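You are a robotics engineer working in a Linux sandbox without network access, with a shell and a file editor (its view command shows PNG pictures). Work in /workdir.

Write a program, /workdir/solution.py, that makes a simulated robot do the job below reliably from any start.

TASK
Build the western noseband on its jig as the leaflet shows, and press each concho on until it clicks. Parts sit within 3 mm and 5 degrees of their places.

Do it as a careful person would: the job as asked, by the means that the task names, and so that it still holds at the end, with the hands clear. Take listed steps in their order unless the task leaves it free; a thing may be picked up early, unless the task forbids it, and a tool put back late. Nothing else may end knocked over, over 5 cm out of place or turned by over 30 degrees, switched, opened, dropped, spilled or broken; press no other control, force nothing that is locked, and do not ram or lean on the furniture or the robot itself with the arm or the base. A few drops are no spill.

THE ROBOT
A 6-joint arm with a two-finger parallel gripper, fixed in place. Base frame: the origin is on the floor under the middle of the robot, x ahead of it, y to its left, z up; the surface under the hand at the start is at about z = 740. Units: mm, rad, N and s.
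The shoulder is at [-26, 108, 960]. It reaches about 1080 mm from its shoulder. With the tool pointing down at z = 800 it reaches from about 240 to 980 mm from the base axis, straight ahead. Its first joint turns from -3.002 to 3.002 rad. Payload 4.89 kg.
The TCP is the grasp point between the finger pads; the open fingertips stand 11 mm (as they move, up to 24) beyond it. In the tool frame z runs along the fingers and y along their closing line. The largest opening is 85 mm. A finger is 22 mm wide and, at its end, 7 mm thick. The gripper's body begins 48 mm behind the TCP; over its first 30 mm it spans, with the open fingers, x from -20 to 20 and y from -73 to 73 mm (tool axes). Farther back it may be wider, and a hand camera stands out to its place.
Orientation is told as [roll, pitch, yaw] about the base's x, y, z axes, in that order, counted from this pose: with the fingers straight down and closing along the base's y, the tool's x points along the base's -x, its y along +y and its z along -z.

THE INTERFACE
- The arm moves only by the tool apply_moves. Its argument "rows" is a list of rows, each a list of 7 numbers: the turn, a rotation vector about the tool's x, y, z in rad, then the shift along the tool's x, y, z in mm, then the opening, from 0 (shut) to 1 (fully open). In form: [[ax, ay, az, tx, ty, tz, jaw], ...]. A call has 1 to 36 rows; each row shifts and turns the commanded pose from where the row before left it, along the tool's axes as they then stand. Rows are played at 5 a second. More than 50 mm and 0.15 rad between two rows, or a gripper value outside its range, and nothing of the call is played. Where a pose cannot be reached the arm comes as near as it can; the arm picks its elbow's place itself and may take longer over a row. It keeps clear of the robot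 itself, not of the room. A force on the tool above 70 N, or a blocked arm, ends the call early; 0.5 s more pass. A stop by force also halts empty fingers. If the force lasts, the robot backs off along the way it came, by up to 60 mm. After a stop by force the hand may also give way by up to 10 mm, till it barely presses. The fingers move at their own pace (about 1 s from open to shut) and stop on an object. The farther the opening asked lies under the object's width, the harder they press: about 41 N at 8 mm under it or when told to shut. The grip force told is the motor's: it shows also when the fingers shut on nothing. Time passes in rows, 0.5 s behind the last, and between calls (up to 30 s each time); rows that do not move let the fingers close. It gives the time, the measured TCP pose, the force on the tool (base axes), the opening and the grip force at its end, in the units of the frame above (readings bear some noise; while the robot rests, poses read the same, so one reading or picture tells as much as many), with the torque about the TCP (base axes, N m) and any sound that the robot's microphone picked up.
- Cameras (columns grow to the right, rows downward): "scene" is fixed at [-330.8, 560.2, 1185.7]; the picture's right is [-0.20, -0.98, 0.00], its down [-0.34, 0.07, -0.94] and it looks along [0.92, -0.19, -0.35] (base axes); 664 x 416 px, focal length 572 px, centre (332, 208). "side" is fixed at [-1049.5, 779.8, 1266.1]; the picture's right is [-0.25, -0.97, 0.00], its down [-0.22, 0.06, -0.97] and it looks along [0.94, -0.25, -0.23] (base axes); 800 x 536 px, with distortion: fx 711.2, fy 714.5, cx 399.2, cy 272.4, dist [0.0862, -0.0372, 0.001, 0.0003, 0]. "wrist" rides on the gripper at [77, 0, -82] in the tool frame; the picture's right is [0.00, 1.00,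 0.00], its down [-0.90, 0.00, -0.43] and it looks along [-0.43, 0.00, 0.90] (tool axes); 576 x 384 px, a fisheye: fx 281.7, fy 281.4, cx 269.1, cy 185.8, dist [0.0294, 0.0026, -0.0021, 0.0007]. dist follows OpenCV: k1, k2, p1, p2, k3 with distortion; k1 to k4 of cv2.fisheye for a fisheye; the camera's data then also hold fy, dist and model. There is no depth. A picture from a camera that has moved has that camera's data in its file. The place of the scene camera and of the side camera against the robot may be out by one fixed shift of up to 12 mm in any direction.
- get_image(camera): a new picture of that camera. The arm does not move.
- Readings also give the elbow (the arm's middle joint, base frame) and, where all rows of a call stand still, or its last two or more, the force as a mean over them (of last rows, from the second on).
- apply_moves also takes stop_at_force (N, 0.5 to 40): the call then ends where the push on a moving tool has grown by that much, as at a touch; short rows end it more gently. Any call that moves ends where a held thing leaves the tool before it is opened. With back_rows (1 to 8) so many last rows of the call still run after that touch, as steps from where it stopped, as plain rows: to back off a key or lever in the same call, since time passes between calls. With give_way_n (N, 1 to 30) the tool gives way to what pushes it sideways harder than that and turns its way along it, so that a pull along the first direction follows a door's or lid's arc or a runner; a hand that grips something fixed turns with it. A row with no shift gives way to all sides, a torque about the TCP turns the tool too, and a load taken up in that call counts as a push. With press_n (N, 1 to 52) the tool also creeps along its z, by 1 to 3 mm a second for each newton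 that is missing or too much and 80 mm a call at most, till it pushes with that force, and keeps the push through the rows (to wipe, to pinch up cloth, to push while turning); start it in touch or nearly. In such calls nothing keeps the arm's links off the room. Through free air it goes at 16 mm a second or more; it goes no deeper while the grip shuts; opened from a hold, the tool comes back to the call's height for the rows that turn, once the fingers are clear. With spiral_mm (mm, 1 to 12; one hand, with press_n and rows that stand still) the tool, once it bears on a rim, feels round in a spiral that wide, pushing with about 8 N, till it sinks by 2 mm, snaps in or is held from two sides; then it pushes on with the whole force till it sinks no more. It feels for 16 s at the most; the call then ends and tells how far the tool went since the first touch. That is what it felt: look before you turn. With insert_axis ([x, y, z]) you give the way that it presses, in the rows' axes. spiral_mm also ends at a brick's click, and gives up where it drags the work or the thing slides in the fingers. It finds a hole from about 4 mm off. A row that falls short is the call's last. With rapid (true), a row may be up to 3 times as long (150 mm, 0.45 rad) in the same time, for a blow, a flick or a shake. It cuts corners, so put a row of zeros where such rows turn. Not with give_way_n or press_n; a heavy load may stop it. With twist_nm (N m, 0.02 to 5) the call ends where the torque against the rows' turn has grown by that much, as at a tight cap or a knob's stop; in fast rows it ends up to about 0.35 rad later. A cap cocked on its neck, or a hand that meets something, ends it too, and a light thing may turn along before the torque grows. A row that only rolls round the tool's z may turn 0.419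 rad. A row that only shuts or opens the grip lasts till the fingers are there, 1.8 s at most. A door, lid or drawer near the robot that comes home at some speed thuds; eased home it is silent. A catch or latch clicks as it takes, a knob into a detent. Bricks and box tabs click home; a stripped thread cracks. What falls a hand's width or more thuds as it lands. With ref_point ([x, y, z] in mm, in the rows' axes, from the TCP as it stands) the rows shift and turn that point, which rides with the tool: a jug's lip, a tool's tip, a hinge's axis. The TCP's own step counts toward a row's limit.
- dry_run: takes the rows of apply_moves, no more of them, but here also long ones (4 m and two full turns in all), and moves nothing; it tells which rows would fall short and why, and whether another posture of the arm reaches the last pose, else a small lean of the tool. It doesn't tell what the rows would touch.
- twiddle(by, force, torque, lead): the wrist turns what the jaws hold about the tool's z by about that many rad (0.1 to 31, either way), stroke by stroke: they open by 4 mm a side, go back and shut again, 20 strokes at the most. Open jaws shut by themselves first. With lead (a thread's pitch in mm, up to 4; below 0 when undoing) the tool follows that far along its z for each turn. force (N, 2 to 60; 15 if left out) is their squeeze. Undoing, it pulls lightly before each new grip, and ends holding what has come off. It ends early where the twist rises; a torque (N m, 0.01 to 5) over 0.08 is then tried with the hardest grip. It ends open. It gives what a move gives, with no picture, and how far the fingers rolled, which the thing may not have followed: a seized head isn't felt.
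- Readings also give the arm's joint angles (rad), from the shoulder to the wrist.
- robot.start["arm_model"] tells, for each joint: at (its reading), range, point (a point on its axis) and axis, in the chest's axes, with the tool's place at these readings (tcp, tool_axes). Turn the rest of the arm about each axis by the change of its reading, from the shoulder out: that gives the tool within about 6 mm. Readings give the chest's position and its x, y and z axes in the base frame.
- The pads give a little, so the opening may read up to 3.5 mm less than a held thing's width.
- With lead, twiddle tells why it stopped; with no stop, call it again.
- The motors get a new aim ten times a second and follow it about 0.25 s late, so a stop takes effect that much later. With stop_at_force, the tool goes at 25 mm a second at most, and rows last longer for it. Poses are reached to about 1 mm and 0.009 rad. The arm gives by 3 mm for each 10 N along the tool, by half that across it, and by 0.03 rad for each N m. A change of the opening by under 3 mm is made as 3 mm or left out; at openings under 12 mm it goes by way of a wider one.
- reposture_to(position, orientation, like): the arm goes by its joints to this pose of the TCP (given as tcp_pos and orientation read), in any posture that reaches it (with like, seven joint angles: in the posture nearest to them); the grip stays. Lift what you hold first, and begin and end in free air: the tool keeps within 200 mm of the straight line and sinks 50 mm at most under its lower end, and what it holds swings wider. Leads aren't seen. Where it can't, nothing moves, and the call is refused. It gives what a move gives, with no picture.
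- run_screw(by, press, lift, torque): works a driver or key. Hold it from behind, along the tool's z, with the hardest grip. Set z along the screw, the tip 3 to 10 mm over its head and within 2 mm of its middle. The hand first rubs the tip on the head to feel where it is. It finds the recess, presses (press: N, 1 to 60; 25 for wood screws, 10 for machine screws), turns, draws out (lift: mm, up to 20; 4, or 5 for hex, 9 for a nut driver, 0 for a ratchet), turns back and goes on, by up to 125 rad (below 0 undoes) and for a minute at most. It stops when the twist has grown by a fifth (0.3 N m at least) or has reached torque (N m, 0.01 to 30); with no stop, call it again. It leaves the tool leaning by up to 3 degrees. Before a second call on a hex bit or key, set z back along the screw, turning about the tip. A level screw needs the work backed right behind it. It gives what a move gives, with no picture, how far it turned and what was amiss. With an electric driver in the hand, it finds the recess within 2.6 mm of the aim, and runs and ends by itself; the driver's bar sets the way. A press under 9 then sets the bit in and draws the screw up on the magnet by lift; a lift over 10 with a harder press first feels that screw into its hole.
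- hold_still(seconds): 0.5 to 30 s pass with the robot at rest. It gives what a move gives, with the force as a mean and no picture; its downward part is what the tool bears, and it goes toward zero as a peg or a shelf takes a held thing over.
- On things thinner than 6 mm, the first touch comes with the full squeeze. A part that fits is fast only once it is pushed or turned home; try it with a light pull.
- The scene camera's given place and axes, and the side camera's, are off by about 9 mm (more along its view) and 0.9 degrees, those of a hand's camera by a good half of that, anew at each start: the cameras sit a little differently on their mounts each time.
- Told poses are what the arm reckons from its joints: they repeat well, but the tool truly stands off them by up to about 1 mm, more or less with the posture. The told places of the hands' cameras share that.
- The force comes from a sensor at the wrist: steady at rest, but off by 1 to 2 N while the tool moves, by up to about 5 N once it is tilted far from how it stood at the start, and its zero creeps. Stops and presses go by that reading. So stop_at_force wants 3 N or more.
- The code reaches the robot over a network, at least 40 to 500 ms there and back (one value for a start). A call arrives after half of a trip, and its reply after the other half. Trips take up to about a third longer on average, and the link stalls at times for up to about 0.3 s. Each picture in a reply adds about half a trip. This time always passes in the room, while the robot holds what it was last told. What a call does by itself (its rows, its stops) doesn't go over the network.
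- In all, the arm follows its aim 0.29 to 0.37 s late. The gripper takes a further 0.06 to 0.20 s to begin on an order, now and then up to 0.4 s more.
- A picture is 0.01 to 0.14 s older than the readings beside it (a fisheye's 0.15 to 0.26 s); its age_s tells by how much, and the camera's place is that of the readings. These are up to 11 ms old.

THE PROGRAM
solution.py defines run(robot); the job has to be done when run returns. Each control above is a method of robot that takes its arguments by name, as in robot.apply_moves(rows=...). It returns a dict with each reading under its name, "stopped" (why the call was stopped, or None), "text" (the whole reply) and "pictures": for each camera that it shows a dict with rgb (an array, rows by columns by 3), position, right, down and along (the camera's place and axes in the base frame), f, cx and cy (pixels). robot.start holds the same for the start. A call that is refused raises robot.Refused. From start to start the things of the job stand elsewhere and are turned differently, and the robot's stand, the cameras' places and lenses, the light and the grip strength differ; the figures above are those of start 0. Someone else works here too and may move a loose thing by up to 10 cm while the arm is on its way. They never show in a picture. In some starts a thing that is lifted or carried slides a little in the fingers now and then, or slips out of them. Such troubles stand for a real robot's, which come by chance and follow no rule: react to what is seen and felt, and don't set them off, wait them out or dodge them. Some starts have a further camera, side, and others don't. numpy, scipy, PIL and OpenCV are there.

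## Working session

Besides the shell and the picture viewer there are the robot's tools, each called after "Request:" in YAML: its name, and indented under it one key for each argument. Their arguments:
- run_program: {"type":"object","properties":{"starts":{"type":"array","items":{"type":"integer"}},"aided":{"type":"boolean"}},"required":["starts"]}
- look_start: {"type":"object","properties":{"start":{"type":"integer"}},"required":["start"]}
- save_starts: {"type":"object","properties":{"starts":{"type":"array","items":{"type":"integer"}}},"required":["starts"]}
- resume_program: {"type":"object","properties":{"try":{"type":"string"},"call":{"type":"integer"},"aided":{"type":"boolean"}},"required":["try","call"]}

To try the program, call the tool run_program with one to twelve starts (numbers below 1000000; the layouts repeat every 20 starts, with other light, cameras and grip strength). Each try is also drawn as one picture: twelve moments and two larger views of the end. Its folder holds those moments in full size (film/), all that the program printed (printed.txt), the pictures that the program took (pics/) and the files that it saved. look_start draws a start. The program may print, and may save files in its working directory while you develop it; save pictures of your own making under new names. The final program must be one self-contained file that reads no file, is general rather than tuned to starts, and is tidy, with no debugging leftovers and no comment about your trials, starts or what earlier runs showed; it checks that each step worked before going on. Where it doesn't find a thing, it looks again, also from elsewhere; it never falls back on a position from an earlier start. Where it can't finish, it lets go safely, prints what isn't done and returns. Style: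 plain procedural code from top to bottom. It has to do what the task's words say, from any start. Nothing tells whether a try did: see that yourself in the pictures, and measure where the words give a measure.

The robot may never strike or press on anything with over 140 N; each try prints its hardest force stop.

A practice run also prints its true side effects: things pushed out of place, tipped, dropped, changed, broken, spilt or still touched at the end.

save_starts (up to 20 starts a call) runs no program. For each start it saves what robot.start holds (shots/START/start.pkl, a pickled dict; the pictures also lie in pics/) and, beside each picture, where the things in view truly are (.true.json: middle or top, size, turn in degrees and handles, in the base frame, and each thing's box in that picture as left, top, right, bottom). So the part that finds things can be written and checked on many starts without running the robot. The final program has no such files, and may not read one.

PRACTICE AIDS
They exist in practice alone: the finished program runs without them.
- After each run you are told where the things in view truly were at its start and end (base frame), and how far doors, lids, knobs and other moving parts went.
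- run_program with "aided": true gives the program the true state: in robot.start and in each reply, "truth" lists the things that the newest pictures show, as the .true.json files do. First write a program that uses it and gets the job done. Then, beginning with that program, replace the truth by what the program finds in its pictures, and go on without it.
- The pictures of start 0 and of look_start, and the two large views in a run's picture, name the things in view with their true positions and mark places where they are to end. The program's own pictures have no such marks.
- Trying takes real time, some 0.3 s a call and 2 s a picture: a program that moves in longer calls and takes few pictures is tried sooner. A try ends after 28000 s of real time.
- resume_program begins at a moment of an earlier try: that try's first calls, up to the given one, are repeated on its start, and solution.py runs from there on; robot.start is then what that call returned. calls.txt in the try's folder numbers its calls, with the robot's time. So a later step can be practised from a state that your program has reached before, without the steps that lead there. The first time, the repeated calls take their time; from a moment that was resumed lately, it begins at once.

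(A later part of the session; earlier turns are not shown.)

```bash
cd /workdir && ls && cat devhead.py && cat build.sh final.sh && wc -l src/*.py && cat xstrap.py xfull.py
```

```text
__pycache__
build.sh
cal0.pkl
cal1.py
cam.py
dev.py
devhead.py
ds.py
e1.py
e10.py
e11.py
e12.py
e13.py
e14.py
e2.py
e3.py
e4.py
e5.py
e6.py
e7.py
e8.py
e9.py
ed.py
final.sh
lib0.py
lib1.py
mont.py
n.sh
off.py
pics
runs
shots
show.py
slips.py
solution.py
src
src_v1
src_v2
start0
stats.py
steps.py
sup.py
sup2.py
sw.py
t1.py
t10.py
t11.py
t12.py
t13.py
t14.py
t15.py
t16.py
t17.py
t18.py
t19.py
t2.py
t20.py
t21.py
t22.py
t23.py
t24.py
t25.py
t26.py
t27.py
t28.py
t29.py
t3.py
t30.py
t31.py
t32.py
t33.py
t34.py
t35.py
t36.py
t37.py
t38.py
t39.py
t4.py
t40.py
t5.py
t6.py
t7.py
t8.py
t9.py
truth.py
v
x1.py
x2.py
x3.py
x4.py
x5.py
x6.json
x6.py
x7.py
xdrop.py
xfull.py
xposts.py
xstrap.py

# ======== dev only
import pickle, time
np.set_printoptions(linewidth=250, suppress=True, precision=2)
_log = open("notes.txt", "w"); _pics = []; _calls = [0]
def note(*a):
    s = " ".join(f"{x:.2f}" if isinstance(x, (float, np.floating)) else str(x) for x in a)
    _log.write(f"[{_calls[0]}] {s}\n"); _log.flush()
_STD = ('t','tcp_pos','orientation','force','wrist_torque','gripper_width','grasp_force','joint angles','elbow','chest position','chest axes',"joints allow a turn about the tool's z of",'mean force')
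def brief(r=None):
    r = r or arm.reading
    return f"{np.array(r['tcp_pos']) + arm.bias} o{r['orientation']} F{r['force']} w{r['gripper_width']}/{r['grasp_force']}"
class Spy:
    def __init__(self, robot): self._r = robot; self.start = robot.start; self.Refused = robot.Refused
    def __getattr__(self, name):
        def f(**kw):
            r = getattr(self._r, name)(**kw); _calls[0] += 1
            if name == "get_image":
                c = dict(r["pictures"][kw["camera"]]); c["rgb"] = cv2.imencode(".png", c["rgb"])[1]
                _pics.append((_calls[0], c, {k: v for k, v in arm.reading.items() if k != "pictures"}))
            elif name != "dry_run":
                ex = [l for l in r["text"].split("\n") if l.split(":")[0] not in _STD]
                if ex: note("   !", brief(r), [e[:170] for e in ex])
            return r
        return f
def dump():
    pickle.dump((_pics, vars(eye)), open("log.pkl", "wb"))
    pickle.dump(_states, open("states.pkl", "wb"))
_states = {}
def mark():
    _states[_calls[0]] = pickle.dumps((vars(eye), {k: (len(v) if k == "done" else v) for k, v in vars(job).items() if k not in ("pics", "step", "first_pics")}, {k: v for k, v in vars(arm).items() if k not in ("robot", "reading")}))
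def restore(robot, run, call):
    wake(robot); _calls[0] = call
    e, j, a = pickle.loads(pickle.load(open(f"/workdir/runs/{run}/states.pkl", "rb"))[call])
    vars(eye).update(e); vars(job).update(j); vars(arm).update(a); job.done = STEPS[:job.done]

#!/bin/bash
# usage: build.sh [experiment file]
cd /workdir
cat src/*.py devhead.py $1 > solution.py && python3 -m py_compile solution.py && echo built
#!/bin/bash
# builds the final solution.py from src only, without the dev notes
cd /workdir
cat src/*.py | grep -vE '^\s*(if .*: )?note\(' | python3 -c "import sys; print(sys.stdin.read().rstrip())" > ${1:-solution.py}
python3 -m py_compile ${1:-solution.py} && grep -nE 'note\(|brief\(|mark\(\)' ${1:-solution.py}; echo final built
  102 src/a_head.py
  135 src/b_shapes.py
  116 src/c_arm.py
  321 src/d_vision.py
  357 src/e_find.py
  320 src/f_handle.py
  174 src/g_job.py
 1525 total
# dev: lets each strap go once at a random point of its way to the jig
_rng = np.random.default_rng()
_move, _hover, _plan, _dropped = move, hover_over, [None], set()
def hover_over(step, grip):
    if "strap" in step.name and step not in _dropped:
        _dropped.add(step); _plan[0] = int(_rng.integers(1, 4 + apart(arm.position, job.jig[0]) / 22 + 5))
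    try: return _hover(step, grip)
    finally: _plan[0] = None
def move(position=None, rot=None, opening=None, step=40.0, rest=0, touch=None):
    if _plan[0] is None: return _move(position, rot, opening, step, rest, touch)
    rows = rows_to(arm.position if position is None else position, arm.rot if rot is None else rot, step)
    if len(rows) <= _plan[0]:
        _plan[0] -= len(rows); return _move(position, rot, opening, step, rest, touch)
    k, _plan[0] = _plan[0], None
    rows = [list(r) for r in (rows + 4 * [[0.0] * 7])[:k + 3]]
    for r in rows[k:]: r[6] = min(1, (arm.reading["gripper_width"] + 10) / 85)
    for f in range(0, len(rows), 36): arm.reading = arm.robot.apply_moves(rows=rows[f:f + 36])
    arm.position, arm.rot = measured(); arm.opening = min(85, arm.reading["gripper_width"])
    arm.load, arm.lost = [], arm.position
    note("DROP", job.step.name, arm.position, relative((arm.position, np.eye(3)), job.jig)[0])
    raise Mishap("dropped on purpose")
_run = run
def run(robot):
    global print
    print = lambda *a: (note("PRINT", *a), __import__("builtins").print(*a) if "purpose" not in a[0] and "missed" not in a[0] and "way" not in a[0] else 0)
    try: _run(Spy(robot))
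    finally: dump()
_run = run
def run(robot):
    try:
        _run(Spy(robot))
    finally: dump()
```

```bash
cd /workdir && cat src/g_job.py
```

```text
# ---------------------------------------------------------------- the job

def look_again(step, expected):
    yaw = attitude(arm.position, arm.rot)[2]
    return examine(step.name, expected, (yaw, beside(yaw, expected[0])))


def look_across_jig(along, height):
    position, rot = job.jig
    across = nearest_yaw(yaw_of(rot) + np.pi / 2, np.pi, heading(position))
    return look_at(position + along * rot[:, 0] + 10 * flat(across), across, height, FULL_OPEN)


def posts_show():
    """Whether every post stands out against the black strap."""
    pic = look_across_jig(0, 110)
    shanks = np.array([seat_of(step)[0] + np.arange(10, 18)[:, None] * UP for step in STEPS if step.name == "post"])
    note("posts", sample(colour_map(pic, "black") * clear_view(pic), project(pic, shanks)).mean(1))
    return sample(colour_map(pic, "black") * clear_view(pic), project(pic, shanks)).mean(1).max() < 0.55


def fit_part(step, again=False):
    """Carries out one step of the leaflet; again, if its part has been on its seat before.

    Returns False if the black strap had to go back to where it was found, as something is wrong with the posts.
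    """
    job.step, job.blocked, job.spot, job.strictness, arm.clicked = step, 0, None, 1.0, False
    pose, near = (look_again(step, seat_of(step)), seat_of(step)[0]) if again else (None, None)
    concho, on_loose_posts, misfits = "concho" in step.name, step.name == "black strap", 0
    for _ in range(30):
        try:
            if arm.load:
                misfits += 1
                put_back()
                find_jig_again()
            pose = pose or find(step, near)
            home, near, seat = job.homes.setdefault(step, pose), pose[0], seat_of(step)
            seated = is_seated(step, pose)
            if concho and arm.clicked and apart(near, seat[0]) < 3:
                return True
            if seated and concho:
                press_home(seat)
                pose = look_again(step, seat)
            elif seated and (not on_loose_posts or posts_show()):
                return True
            elif job.blocked % 3 == 2 or lean_of(pose[1]) > FALLEN:
                expected = pull_clear(step, pose) if job.blocked % 3 == 2 else turn_up(step, pose)
                near, pose = expected[0], look_again(step, expected)
            elif on_loose_posts and (seated or misfits >= 2):
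                arm.origin = tool_at(home, pick(step, pose), np.pi, heading(home[0]))
                put_back()
                job.leads[step.name] = [home]
                return False
            else:
                place(step, pick(step, pose))
                near, pose, misfits = seat[0], look_again(step, seat), misfits + 1
        except Mishap as mishap:
            print(f"{step.name}: {mishap}")
            note("MISHAP", mishap)
            pose = None
            if arm.lost is not None:
                near, arm.lost = arm.lost, None
                move(opening=PARTS[step.name].width + 14, rest=1)
            elif not arm.load:
                job.blocked += 1
    raise Trouble(f"the {step.name} could not be fitted")


def doubtful_parts():
    """Looks over the jig. Returns the steps whose parts lie uppermost but do not plainly show on their seats."""
    for _ in range(2):
        pics = [look_across_jig(along, 100) for along in (-75, 0, 75)]
        if jig_is_still(pics[1]):
            break
        find_jig_again()
    doubtful = []
    for step in {step.along: step for step in sorted(job.done, key=STEPS.index)}.values():
        pic, turn = pics[1 + np.sign(step.along)], 0.08 if PARTS[step.name].period else 0
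        pose, support = fit_pose([pic], edges_of(step.name), seat_of(step), [0.7, 0.7, 0.7, 0, 0, turn])
        note("check", step.name, support, colour_share(pic, step.name, pose))
        if support[0] < 0.35 or colour_share(pic, step.name, pose) < 0.4 or not is_seated(step, pose):
            doubtful.append(step)
    return doubtful


def check_layer():
    """Fits again what has moved since it was placed, before the next layer covers it."""
    for _ in range(2):
        doubtful = doubtful_parts()
        if not doubtful:
            return
        job.done = [step for step in job.done if step not in doubtful]
        for step in doubtful:
            note("----", step)
            fit_part(step, again=True)
            job.done.append(step)


def stray_on_jig():
    """A small piece of leather that a falling strap has flung onto the jig, as (step, pose), or None."""
    light = {step.name: step for step in STEPS if "rosette" in step.name or step.name == "diamond"}.values()
    pic = look_across_jig(0, 130)
    hits = [(score, step, rough) for step in light for surround in ("other", "anything")
            for score, rough in spot(step.name, [pic], job.jig[0] + 7 * UP, 150, surround) if over_jig(rough[0], -8)]
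    score, step, rough = max(hits, key=lambda hit: hit[0], default=(0, None, None))
    note("stray?", score, step)
    pose = score > 0.62 and look_again(step, rough)
    return (step, pose) if pose else None


def clear_jig():
    """Takes stray parts off the jig. Tells whether there were none."""
    for attempt in range(6):
        stray = stray_on_jig()
        if not stray:
            return attempt == 0
        job.step, job.blocked, job.spot = stray[0], attempt, None
        try:
            turn_up(*stray)
        except Mishap as mishap:
            print(f"{stray[0].name}: {mishap}")
            arm.lost = None
            if arm.load:
                put_back()
    raise Trouble("a stray part stays on the jig")


def fit_strap(step):
    """Fits a strap, with the posts standing and nothing else on the jig."""
    fitted = False
    for _ in range(5):
        if step.name == "black strap" and not fitted:
            clear_jig()
            check_layer()
        fitted = fit_part(step, again=fitted)
        if fitted and clear_jig():
            return
    raise Trouble(f"the {step.name} does not go onto the posts")


def build():
    for step in STEPS:
        if step.name in ("natural rosette", "star concho"):
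            check_layer()
        note("----", step); mark()
        if "strap" in step.name:
            fit_strap(step)
        else:
            fit_part(step)
        job.done.append(step)


def withdraw():
    """Sets down whatever is still held and lifts the hand clear."""
    for _ in range(3):
        try:
            if arm.load:
                put_back()
            travel(np.r_[arm.position[:2], job.bench + 200])
            return
        except (Mishap, arm.robot.Refused) as trouble:
            print(f"While withdrawing: {trouble}")


def run(robot):
    wake(robot)
    job.bench, job.done, job.emptied, job.homes = BENCH_Z, [], [], {}
    try:
        survey()
        build()
        print("The noseband is complete.")
    except (Trouble, Mishap, robot.Refused) as trouble:
        print(f"Stopped: {trouble}. Not done:", ", ".join(step.name for step in STEPS if step not in job.done))
    withdraw()
```

```bash
cd /workdir && sed -i 's/if k not in ("pics", "step", "first_pics")/if k not in ("pics", "step", "first_pics", "homes")/' devhead.py && sed -i 's/job.done = STEPS\[:job.done\]/job.done = STEPS[:job.done]; job.homes = {}/' devhead.py && ./build.sh xstrap.py && cat src/a_head.py src/c_arm.py src/f_handle.py
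```

```text
built
"""Builds the western noseband on its jig, guided by the hand camera and by touch.

Lengths are in mm and angles in rad. A pose is a pair (position, rotation matrix) in the base frame.
A part's own frame has its origin under its hole, x along the noseband and z up.
"""
from collections import namedtuple
from types import SimpleNamespace

import cv2
import numpy as np
from scipy.interpolate import CubicSpline
from scipy.ndimage import label, map_coordinates
from scipy.optimize import least_squares
from scipy.signal import fftconvolve
from scipy.spatial.transform import Rotation

UP = np.array([0.0, 0.0, 1.0])
BENCH_Z = 740.0
BOARD, STAND, JIG_HEIGHT = 9.0, 17.5, 20.0
POCKETS = (-112, -60, 0, 60, 112)
POST_LYING, FALLEN = np.radians(109), np.radians(25)
FULL_OPEN = 85.0

# The leaflet's steps: the part, its place along the jig and the height of its underside over the jig's top.
Step = namedtuple("Step", "name along height")
STEPS = [Step(name, along, height) for name, places, height in (
    ("post", POCKETS, -3), ("black strap", [0], 0), ("tan strap", [0], 3),
    ("diamond", [0], 6), ("black rosette", [-60, 60], 6),
    ("dee clip", [-112, 112], 6), ("natural rosette", [0], 9), ("red rosette", [-60, 60], 9),
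    ("star concho", [0], 12), ("silver concho", [-60, 60], 12), ("brass concho", [-112, 112], 12),
) for along in places]


class Mishap(Exception):
    """Something went wrong that another attempt may put right."""


class Trouble(Exception):
    """The job cannot go on."""


# ---------------------------------------------------------------- geometry

def turn_z(angle):
    return Rotation.from_euler("z", angle).as_matrix()


def wrap(angle, period=2 * np.pi):
    return (angle + period / 2) % period - period / 2


def yaw_of(rot):
    return np.arctan2(rot[1, 0], rot[0, 0])


def flat(angle):
    return np.array([np.cos(angle), np.sin(angle), 0.0])


def compose(pose, inner):
    return pose[0] + pose[1] @ inner[0], pose[1] @ inner[1]


def relative(pose, frame):
    return (pose[0] - frame[0]) @ frame[1], frame[1].T @ pose[1]


def lean_of(rot):
    return np.arccos(np.clip(rot[2, 2], -1, 1))


def lean_way(rot):
    return np.arctan2(rot[1, 2], rot[0, 2])


def swing(direction):
    """The least rotation that takes the vertical to a direction."""
    axis = np.cross(UP, direction)
    return Rotation.from_rotvec(axis / (np.linalg.norm(axis) + 1e-12) * np.arccos(np.clip(direction[2], -1, 1))).as_matrix()


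def tilted(lean, toward):
    return Rotation.from_rotvec(lean * flat(toward + np.pi / 2)).as_matrix()


def twist_of(rot):
    return yaw_of(swing(rot[:, 2]).T @ rot)


def nearest_yaw(yaw, period, wanted):
    return wanted + wrap(yaw - wanted, period) if period else wanted


def apart(one, other):
    return np.linalg.norm(one[:2] - other[:2])


def level_grid(centre, reach, pitch):
    steps = np.arange(-reach, reach, pitch)
    return np.stack(np.broadcast_arrays(centre[0] + steps, centre[1] + steps[:, None], centre[2]), -1)


# ---------------------------------------------------------------- the arm

HAND_DOWN = np.diag([-1.0, 1.0, -1.0])
arm = SimpleNamespace()


def pointing(yaw, pitch=0.0):
    """The tool's axes when it faces along yaw, its camera behind it. Pitch swings the fingers toward the camera."""
    return Rotation.from_euler("yz", [pitch, yaw]).as_matrix() @ HAND_DOWN


def heading(position):
    return np.arctan2(position[1] - arm.pivot[1], position[0] - arm.pivot[0])


def attitude(position, rot):
    """The tool's lean, as two angles in its own level axes, and its yaw within the range of the wrist."""
    yaw = nearest_yaw(twist_of(rot @ HAND_DOWN), 2 * np.pi, heading(position) - 0.2)
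    return np.r_[Rotation.from_matrix(turn_z(-yaw) @ rot @ HAND_DOWN).as_rotvec()[:2], yaw]


def measured():
    rot = Rotation.from_euler("xyz", arm.reading["orientation"]).as_matrix() @ HAND_DOWN
    return np.array(arm.reading["tcp_pos"], float) + arm.bias, rot


def rows_to(position, rot, step):
    start, end = attitude(arm.position, arm.rot), attitude(position, rot)
    count = int(np.ceil(max(np.linalg.norm(position - arm.position) / step, np.linalg.norm(end - start) / 0.13, 1)))
    rows, before = [], arm.rot
    for *lean, yaw in np.linspace(start, end, count + 1)[1:]:
        after = turn_z(yaw) @ Rotation.from_rotvec([*lean, 0]).as_matrix() @ HAND_DOWN
        turn, shift = Rotation.from_matrix(before.T @ after).as_rotvec(), (position - arm.position) / count @ before
        rows.append(np.r_[turn, shift, arm.opening / FULL_OPEN].tolist())
        before = after
    return rows


def move(position=None, rot=None, opening=None, step=40.0, rest=0, touch=None):
    """Moves in a straight line; what is left out stays as it is. Tells whether a touch of that force ended the move."""
    start = arm.position
    position, rot = start if position is None else position, arm.rot if rot is None else rot
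    arm.opening = arm.opening if opening is None else min(opening, FULL_OPEN)
    rows = rows_to(position, rot, step) + rest * [[0.0] * 6 + [arm.opening / FULL_OPEN]]
    for first in range(0, len(rows), 36):
        arm.reading = arm.robot.apply_moves(rows=rows[first:first + 36], **({"stop_at_force": touch} if touch else {}))
        arm.clicked |= any(sound in arm.reading["text"] for sound in ("snap", "click"))
        if arm.reading["stopped"]:
            break
    stopped = arm.reading["stopped"] or ""
    arm.position, arm.rot = position, rot
    if touch and "force" in stopped:
        way = (position - start) / np.linalg.norm(position - start)
        arm.position = start + way * (way @ (measured()[0] - start))
    elif stopped:
        arm.position, arm.rot = measured()
    if arm.load and ("left the tool" in stopped or arm.reading["gripper_width"] < 2):
        arm.load, arm.lost = [], arm.position
        raise Mishap("the part slipped out of the fingers")
    if "left the tool" in stopped:
        return move(position, rot, opening, step, rest, touch)
    if stopped and not touch:
        raise Mishap("the arm was stopped: " + stopped)
    return bool(stopped)


def feel_down(position, step, force, slack):
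    """Sinks toward a place until something is felt. A touch more than slack above it is tried again, a little harder.

    Returns how far above the place the tool stays, or None if it felt nothing.
    """
    for push in (force, force + 2):
        if not move(position, step=step, rest=1, touch=push):
            return None
        short = measured()[0][2] - position[2]
        note("felt", short, arm.reading["force"])
        if short < slack:
            break
    return short


def settle(position, tolerance=0.4, tries=3):
    """Nudges the tool until it reads the wanted place."""
    for _ in range(tries):
        miss = position - measured()[0]
        if np.linalg.norm(miss * [1, 1, 0.5]) < tolerance:
            return
        arm.position = position - 0.8 * miss
        move(position, rest=1)


def reachable(position, rot):
    return "fall short" not in arm.robot.dry_run(rows=rows_to(position, rot, 100.0))["text"]


def look():
    """A picture from the hand camera. Its pose also shows whether the arm fell short of where it was sent."""
    data = arm.robot.get_image(camera="wrist")["pictures"]["wrist"]
    pic = read_picture(data, arm.reading["gripper_width"], arm.load)
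    position, rot = tool_pose(pic)
    arm.bias = arm.bias + 0.3 * (position - measured()[0])
    shift, turn = position - arm.position, Rotation.from_matrix(rot @ arm.rot.T)
    share = 1.0 if np.linalg.norm(shift) > 4.5 or turn.magnitude() > 0.018 else 0.15
    if share == 1: note("resync", shift, turn.magnitude() * 1000)
    arm.position, arm.rot = arm.position + share * shift, Rotation.from_rotvec(share * turn.as_rotvec()).as_matrix() @ arm.rot
    return pic


def wake(robot):
    arm.robot, arm.reading, arm.bias = robot, robot.start, np.zeros(3)
    arm.pivot = np.array(robot.start["arm_model"]["point"][0][:2])
    arm.position, arm.rot = measured()
    arm.opening, arm.load, arm.lost, arm.clicked = FULL_OPEN, [], None, False
    eye.error, eye.cast = np.zeros(6), None


# ---------------------------------------------------------------- picking and placing

# Other ways to try when a grip is blocked: a turn for a round part, a shift along the part for the rest.
GRIP_VARIANTS = ((0, 0), (-1.5, 9), (0.8, -9), (-0.8, 17), (0.4, -17), (-1.15, 0))
# How far the hand follows a leaning part, as the sines of its pitch and its roll.
MOST_LEAN = np.array([0.42, 0.27])
# From this distance on, the arm can hardly point straight down.
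FAR = 905.0


def grip_yaw(step, pose, variant=0):
    """The tool's yaw for picking a part that suits both the place where it lies and the place where it goes."""
    shape, here, yaw, seat = PARTS[step.name], heading(pose[0]), twist_of(pose[1]), seat_of(step)
    if shape.across is None:
        wanted = lean_way(pose[1]) + np.pi if lean_of(pose[1]) > (0.3 if step.name == "post" else 0.14) else here
        return nearest_yaw(yaw + shape.period / 2, shape.period, wanted + GRIP_VARIANTS[variant][0])
    turn = wrap(yaw_of(seat[1]) - yaw, shape.period)
    options = [yaw + (-1) ** variant * shape.across + side for side in (np.pi / 2, -np.pi / 2)]
    return min(options, key=lambda option: wrap(option - here) ** 2 + 2 * wrap(option + turn - heading(seat[0])) ** 2)


def grip_on(step, pose, variant):
    """Where the fingertips go for one way of gripping a part, and the tool's axes, about square to the part."""
    shape, facing = PARTS[step.name], turn_z(grip_yaw(step, pose, variant))
    lean = np.clip(pose[1][:, 2] @ facing[:, :2], -MOST_LEAN, MOST_LEAN)
    rot = facing @ swing(np.r_[lean, np.sqrt(1 - lean @ lean)]) @ HAND_DOWN
    if step.name == "post":
        return pose[0] + 8 * pose[1][:, 2] - 5 * rot[:, 0], rot
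    shift = 0 if shape.across is None else GRIP_VARIANTS[variant][1] * min(1, shape.size / 100)
    return pose[0] + pose[1] @ [shape.grip_x, 0, 1.5 if "concho" in step.name else -2.3] + shift * rot[:, 0], rot


def in_the_way(tips, rot, width):
    """How many points of the jig, and of what is built on it, the open fingers would meet."""
    points = np.vstack([body_of("jig", job.jig)] + [body_of(step.name, seat_of(step)) for step in job.done])
    along, across, depth = ((points - tips) @ rot).T
    return np.sum((abs(along) < 13) & (abs(abs(across) - width / 2 - 7) < 9) & (depth < -3.8))


def within_reach(tips, rot):
    """The tool's axes, pitched no more than the arm needs to get its fingertips to a place."""
    if apart(tips, arm.pivot) < FAR - 35:
        return rot
    outward = flat(heading(tips))
    for pitch in np.sign(rot[:, 0] @ outward) * np.radians([0, 4, 8, 12, 16, 20, 25, 30, 35]):
        pitched = rot @ Rotation.from_euler("y", pitch).as_matrix()
        if reachable(tips + 4 * outward + 50 * UP, pitched):
            return pitched
    raise Mishap("the part lies too far off for this grip")


def outline_in_hand(name, grip):
    """Points round a held part in the tool's frame, to keep it out of the search for other things."""
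    shape = PARTS[name]
    outline = cv2.convexHull(shape.outline.astype(np.float32))[:, 0]
    outline = outline[::max(1, len(outline) // 24)]
    outline = outline + 2 * np.sign(outline)
    return np.vstack([grip[0] + np.c_[outline, np.full(len(outline), z)] @ grip[1].T for z in (-1, shape.height + 1)])


def grasp(name, pose, tips, rot, margin, deeper=0.0, slack=3.5, span=None):
    """Shuts the fingers with their tips at a place and lifts. Returns the part's pose in the tool's frame.

    The tips go so much deeper if nothing stops them, and may be stopped short by slack.
    With span, the part's extent between the fingers, any hold on it will do.
    """
    width, give = (span, span - 2.5) if span else (PARTS[name].width, 3.5)
    place = tips - finger_reach(width) * rot[:, 2]
    above = place - (18.5 + slack) * rot[:, 2]
    travel(np.r_[above[:2], max(above[2], job.bench + 70)], rot, width + 2 * margin, rest=0)
    if feel_down(above, 20, 4, 0) is not None:
        raise Mishap("something is in the way of the fingers")
    settle(above, 0.8, 1)
    short = feel_down(place - deeper * UP, 5, 4, deeper + slack)
    if short is None:
        settle(place - deeper * UP, 0.6, 2)
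    elif short > deeper + slack:
        raise Mishap("something is in the way of the fingers")
    elif deeper:
        move(arm.position + 0.5 * UP, rest=1)
    move(opening=0)
    note("gripped", name, brief(), place, short)
    if not -give < arm.reading["gripper_width"] - width < 2.5:
        release(margin)
        raise Mishap("the fingers missed the part")
    grip = relative(pose, measured())
    grip[0][1] -= (grip[0] + grip[1] @ [PARTS[name].grip_x, 0, 10 * (name == "post")])[1]
    arm.load, arm.origin = [outline_in_hand(name, grip)], (arm.position, arm.rot)
    move(arm.position + 14 * UP, step=7)
    return grip


def pick(step, pose):
    """Takes a part that lies about level."""
    variants = np.roll(np.arange(len(GRIP_VARIANTS)), -job.blocked)
    ways = [grip_on(step, pose, variant) for variant in variants]
    tips, rot = min(ways, key=lambda way: in_the_way(*way, PARTS[step.name].width) + round(10 * abs(way[1][2, 1])))
    rot = within_reach(tips, rot)
    if step.name == "post":
        tips[2] = max(tips[2], job.bench + BOARD + 1.5)
        return grasp(step.name, pose, tips, rot, 9)
    return grasp(step.name, pose, tips, rot, 7, deeper=0 if on_stand(step.name, pose) else 5 if "strap" in step.name else 2)


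def pick_fallen_post(pose):
    """Takes a post by its shank, clear of the flange, with its tip toward the camera."""
    position, axis, ahead = pose[0], pose[1][:, 2], flat(lean_way(pose[1]))
    flange = FLANGE @ pose[1].T
    lowest = min(flange[:, 2].min(), 20 * axis[2] - 0.7)
    level = max(min(7 * axis[2], 16 * axis[2]) - 2.5, lowest)
    edge = (flange[flange[:, 2] > level - 2] @ ahead).max(initial=-20) + 1.5
    tips = position + level * UP + max(edge + 11, 12 * axis @ ahead) * ahead
    return grasp("post", pose, tips, pointing(lean_way(pose[1]) + np.pi), 5, deeper=4 * (level == lowest))


def pick_fallen_concho(name, pose):
    """Takes a concho across its rim, with its face toward the camera as far as the bench allows."""
    middle = pose[0] + 2.75 * pose[1][:, 2]
    ground = (pose[0] + solids_of(name)[0][0] @ pose[1].T)[:, 2].min()
    if lean_of(pose[1]) < np.radians(160):
        tips = np.r_[middle[:2], max(middle[2] - 4, ground + 1)]
        return grasp(name, pose, tips, pointing(lean_way(pose[1]) + np.pi), 6)
    yaw = heading(middle) + GRIP_VARIANTS[job.blocked % len(GRIP_VARIANTS)][0]
    tips = np.r_[middle[:2], ground + 5.5] + 6.5 * flat(yaw)
    return grasp(name, pose, tips, pointing(yaw, np.radians(-30)), 6, deeper=4)


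def release(margin):
    arm.load = []
    move(opening=arm.reading["gripper_width"] + 2 * margin, rest=1)


def carry(position, rot):
    """Lifts the held part till its lowest point is as high as it will be on arrival, then takes it there."""
    dip = max(0, (arm.load[0] @ rot[2]).min() - (arm.load[0] @ arm.rot[2]).min())
    move(np.r_[arm.position[:2], max(position[2] + dip, arm.position[2])], step=15)
    move(position, rot, step=22, rest=2)


def put_back():
    """Sets the held part down where it was taken from."""
    position, rot = arm.origin
    carry(np.r_[position[:2], max(arm.position[2], job.bench + 75)], rot)
    feel_down(position - 10 * UP, 5, 4, 14)
    release(6)


def set_aside(grip, pitch):
    """Sets the held part down in the clear, with the hand pitched that far. Returns about where it lies."""
    yaw = heading(job.spot) + LOW_YAW * (pitch > 0)
    carry(job.spot + (50 + finger_reach(0)) * UP, pointing(yaw))
    rot = pointing(yaw, pitch)
    place = job.spot - rot @ grip[0] * [1, 1, 0] - (arm.load[0] @ rot[2]).min() * UP
    move(place + 25 * UP, rot, step=10, rest=1)
    feel_down(place - 15 * UP, 3, 4, 21)
    note("stand", measured()[0] - place, arm.reading["force"])
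    release(6 if arm.reading["gripper_width"] < 10 else 3)
    move(arm.position - 20 * rot[:, 2] + 25 * UP, step=10)
    move(np.r_[arm.position[:2], job.bench + 85], pointing(yaw + 0.8))
    return job.spot, np.eye(3)


def turn_up(step, pose):
    """Takes a part that has fallen over, turns it toward upright and sets it down. Returns about where it lies."""
    job.spot = clear_spot() if job.spot is None else job.spot
    if step.name == "post":
        grip = pick_fallen_post(pose)
    else:
        grip = pick_fallen_concho(step.name, pose) if "concho" in step.name else pick(step, pose)
    face = grip[1][:, 2]
    return set_aside(grip, np.clip(nearest_yaw(np.arctan2(face[0], -face[2]), 2 * np.pi, 1.0) - 0.3, 0, np.radians(68)))


def clutter(pics, points):
    """How much of the time the pictures show something other than bare ground at some points on the bench or a board."""
    colour = "bench" if points[0, 2] < job.bench + BOARD / 2 else "ground"
    bare, shown = np.array([[sample(image, project(pic, points)[None]) for image in (colour_map(pic, colour), clear_view(pic))]
                            for pic in pics]).swapaxes(0, 1)
    return 1 - (bare * shown).sum() / max(shown.sum(), 1)


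def roomy_grips(name, pose, pics):
    """Ways to get the fingers round a part from straight above, as (tips, axes, slack, span), the roomiest first."""
    body, middle = body_of(name, pose), pose[0] + 3 * pose[1][:, 2]
    lowest = body[:, 2].min() - job.bench
    ground = job.bench + (BOARD if lowest > BOARD - 2.5 else 0)
    middle[2] = max(ground, job.bench + lowest - 2.3)
    yaws, shifts = heading(middle) + np.radians(np.arange(-90, 90, 10)), (0, 4, -4, 7.5, -7.5)
    if "strap" in name:
        yaws, shifts = [nearest_yaw(twist_of(pose[1]), np.pi, heading(middle))], (45, -45, 75, -75, 100, -100, 122, -122)
    finger = np.array([[x, y, 0] for x in np.arange(-12, 13, 2) for y in np.arange(1, 13, 2)])
    ways = []
    for yaw in yaws:
        for shift in shifts:
            rot = pointing(yaw)
            along, across, depth = ((body - middle) @ rot).T
            near, between = abs(along - shift) < max(13, 50 - abs(shift)), abs(along - shift) < 11
            span, tips = np.ptp(across[near]), middle + rot @ [shift, (across[near].min() + across[near].max()) / 2, 0]
            feet = np.vstack([(finger + [0, span / 2 + 2, 0]) * side for side in (1, -1)]) @ rot.T + np.r_[tips[:2], ground]
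            cost = in_the_way(tips, rot, span) + (40 * clutter(pics, feet) if lowest < JIG_HEIGHT - 3 else 0)
            cost += max(0, apart(tips, arm.pivot) - FAR) / 2 + 12 * abs(pose[1][:, 2] @ rot[:, 1]) * ("rosette" in name)
            slack = max(3.5, 1 - depth[between].max() if "strap" in name else -depth[between].min() - 5)
            ways.append((cost + 2 * abs(shift) / max(shifts) + span / 20, tips, rot, slack, span))
    ways.sort(key=lambda way: way[0])
    note("roomy", [(round(w[0], 1), round(np.degrees(yaw_of(w[2] @ HAND_DOWN))), round(w[3]), round(w[4])) for w in ways[:4]])
    return [way[1:] for way in ways]


def pull_clear(step, pose):
    """Moves a part that lies too close to something else for its usual grip. Returns about where it lies."""
    pics = [look_at(pose[0], heading(pose[0]) + turn, 90 + PARTS[step.name].size, FULL_OPEN) for turn in (-2.2, -0.7, 0.7, 2.2)]
    ways = roomy_grips(step.name, pose, pics)
    tips, rot, slack, span = ways[job.blocked // 3 * (1 if "strap" in step.name else 5) % len(ways)]
    if "strap" not in step.name and job.spot is None:
        job.spot = clear_spot()
    grip = grasp(step.name, pose, tips, within_reach(tips, rot), 4, 3, slack, span)
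    job.blocked += 1
    if "strap" not in step.name:
        return set_aside(grip, 0)
    edge = np.c_[np.arange(-60, 61, 3), np.zeros((41, 2))] @ rot.T + np.r_[pose[0][:2], job.bench]
    crowding = lambda side: (clutter(pics, edge + 52 * side) + 2 * over_jig(edge + 52 * side).mean()
                             + 2 * (apart(pose[0] + 35 * side, arm.pivot) > FAR))
    away = 35 * min((rot[:, 1], -rot[:, 1]), key=crowding)
    move(arm.position + away, step=7)
    feel_down(arm.position - 25 * UP, 5, 4, 25)
    release(4)
    return pose[0] + 0.7 * away, pose[1]


def tool_at(pose, grip, period, wanted):
    """The tool's pose that gives a held part a pose, as near a wanted yaw as the part's symmetry allows."""
    rot = pose[1] @ grip[1].T
    yaw = twist_of(rot @ HAND_DOWN)
    rot = turn_z(nearest_yaw(yaw, period, wanted) - yaw) @ rot
    return pose[0] - rot @ grip[0], rot


def tool_for(step, grip):
    """The tool's pose that puts a held part on its seat, at the handiest yaw."""
    position, rot = seat_of(step)
    wanted = heading(position) if step.name == "post" else nearest_yaw(yaw_of(rot), np.pi, heading(position))
    if "strap" in step.name:
        wanted = 0.75 * attitude(arm.position, arm.rot)[2] + 0.25 * heading(position)
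    return tool_at((position, rot), grip, PARTS[step.name].period, wanted)


def check_grip(name, pic, grip):
    """Measures how a part sits in the fingers now; a slide or a pivot is believed only where it fits clearly better."""
    tool, turn = tool_pose(pic), 0.04 if PARTS[name].period else 0
    spreads = [1, 0.3, 0.6, 0.005, 0.015, turn], [4.5, 0.4, 4, 0.005, 0.015, turn], [4.5, 0.4, 4, 0.02, 0.15, 2 * turn]
    fits = [fit_pose([pic], edges_of(name), compose(tool, grip), spread, tool[1], past_load=False) for spread in spreads]
    best = np.argmax([support[0] - doubt for (_, support), doubt in zip(fits, (0, 0.12, 0.2))])
    new = relative(fits[best][0], tool)
    note("in hand", best, new[0] - grip[0], np.degrees(Rotation.from_matrix(new[1] @ grip[1].T).as_rotvec()), np.array([f[1][0] for f in fits]))
    if fits[best][1][0] < 0.3 or new[0][2] < grip[0][2] - 4 or lean_of(new[1] @ grip[1].T) > FALLEN:
        raise Mishap("the part has slid too far in the fingers")
    return new


def hover_over(step, grip):
    """Carries a part to just above its seat and makes sure of the jig and of the grip. Returns the grip."""
    goal, rot = tool_for(step, grip)
    over = goal + (27 - step.height) * UP
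    if "strap" in step.name and apart(over, arm.position) > 20:
        unturned = turn_z(attitude(arm.position, arm.rot)[2] - attitude(over, rot)[2]) @ rot
        carry(over - 60 * flat(heading(over)), unturned)
        move(rot=rot)
    carry(over, rot)
    pic = look()
    if not jig_is_still(pic):
        raise Mishap("the jig was moved")
    return check_grip(step.name, pic, grip)


def lower_onto(step, goal, rot, offsets):
    """Lowers a held part into its pocket or over its post, at each offset in turn. Tells whether it got there."""
    entry = 5.5 if step.name == "post" else 19.5 - step.height
    enough = 2.0 if step.name == "post" else max(3.6, 14 - step.height)
    for along, across in offsets:
        aim = goal + rot @ [along, across, 0]
        move(aim + entry * UP, rot, step=10, rest=1)
        settle(aim + entry * UP)
        short = feel_down(aim - 5 * UP, 4, 7, 5 + min(enough, 4.5))
        note("down", (measured()[0] - goal) @ rot)
        if short is None or short < 5 + enough:
            return True
    return False


def place(step, grip):
    """Brings a held part to its seat and lets go of it there."""
    for offsets in ([(0, 0)], [(0, 0), (1.5, 0), (-1.5, 0)], [(0, 1.3), (0, -1.3), (3, 0), (-3, 0)]):
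        if lower_onto(step, *tool_for(step, hover_over(step, grip)), offsets):
            release(7)
            return
    raise Mishap("the part does not go onto its seat")


def press_home(seat):
    """Presses a concho that sits on its post with the shut fingers, till it clicks or is all the way down."""
    home = seat[0] + (PARTS["star concho"].height + finger_reach(0)) * UP
    travel(home + 25 * UP, pointing(heading(home)), opening=0)
    move(home + 9 * UP, step=10, rest=1)
    settle(home + 9 * UP, 0.6, 2)
    for force in (20, 35):
        if not arm.clicked:
            move(home - 16 * UP, step=4, touch=force)
            note("press home", force, measured()[0] - home, arm.clicked)
    arm.clicked |= measured()[0][2] < home[2] + 0.8


def is_seated(step, pose):
    shift, turn = relative(pose, seat_of(step))
    twist = wrap(twist_of(turn), PARTS[step.name].period) if PARTS[step.name].period else 0
    most_twist, most_lean = np.radians((2.5, 12) if "concho" in step.name else (3.5, 4))
    if np.hypot(*shift[:2]) < 9: note("seated?", shift, np.degrees(twist), np.degrees(lean_of(turn)))
    return (np.hypot(*shift[:2]) < 2.2 and abs(shift[2]) < (2 if step.name == "post" else 4.8)
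            and abs(twist) < most_twist and lean_of(turn) < most_lean)
```

Request:
run_program:
  starts: [160]

```text
start 160: the program ran to its end; ended at 1345 s after 564 calls; force stops 0; side effects: nb right tipped; nb face on the floor; nb diamond on the floor; nb big2 on the floor; nb small2 on the floor; nb concho1 on the floor; picture: runs/041_start160/film.png
truly, at the start (base frame, mm): noseband jig middle [621.0, 322.0, 750.0], turned 21.0 degrees; rivet post middle [294.0, 460.0, 750.0], turned -148.0 degrees; rivet post middle [443.0, 462.0, 759.0], turned 118.0 degrees; rivet post middle [284.0, 610.0, 759.0], turned 47.0 degrees; rivet post middle [375.0, 397.0, 759.0], turned 37.0 degrees; rivet post middle [426.0, 426.0, 759.0], turned -33.0 degrees; black backing strap middle [483.0, 660.0, 760.0], turned -45.0 degrees; tan stitched strap middle [908.0, 212.0, 760.0], turned -42.0 degrees; turquoise diamond middle [850.0, 148.0, 759.0], turned -42.0 degrees; black rosette middle [357.0, 664.0, 759.0], turned -45.0 degrees; black rosette middle [778.0, 214.0, 759.0], turned -42.0 degrees; red rosette middle [422.0, 599.0, 759.0], turned -45.0 degrees; red rosette middle [923.0, 83.0, 759.0], turned -42.0 degrees; natural rosette middle [487.0, 534.0, 759.0], turned -45.0 degrees; dee clip middle [330.0, 580.0, 761.0], turned -45.0 degrees; dee clip middle [408.0, 503.0, 761.0], turned -45.0 degrees
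truly, at the end (base frame, mm): 
black strap: the part slipped out of the fingers
tan strap: the part slipped out of the fingers
tan strap: the part slipped out of the fingers
Stopped: no tan strap was found. Not done: tan strap, diamond, black rosette, black rosette, dee clip, dee clip, natural rosette, red rosette, red rosette, star concho, silver concho, silver concho, brass concho, brass concho
```

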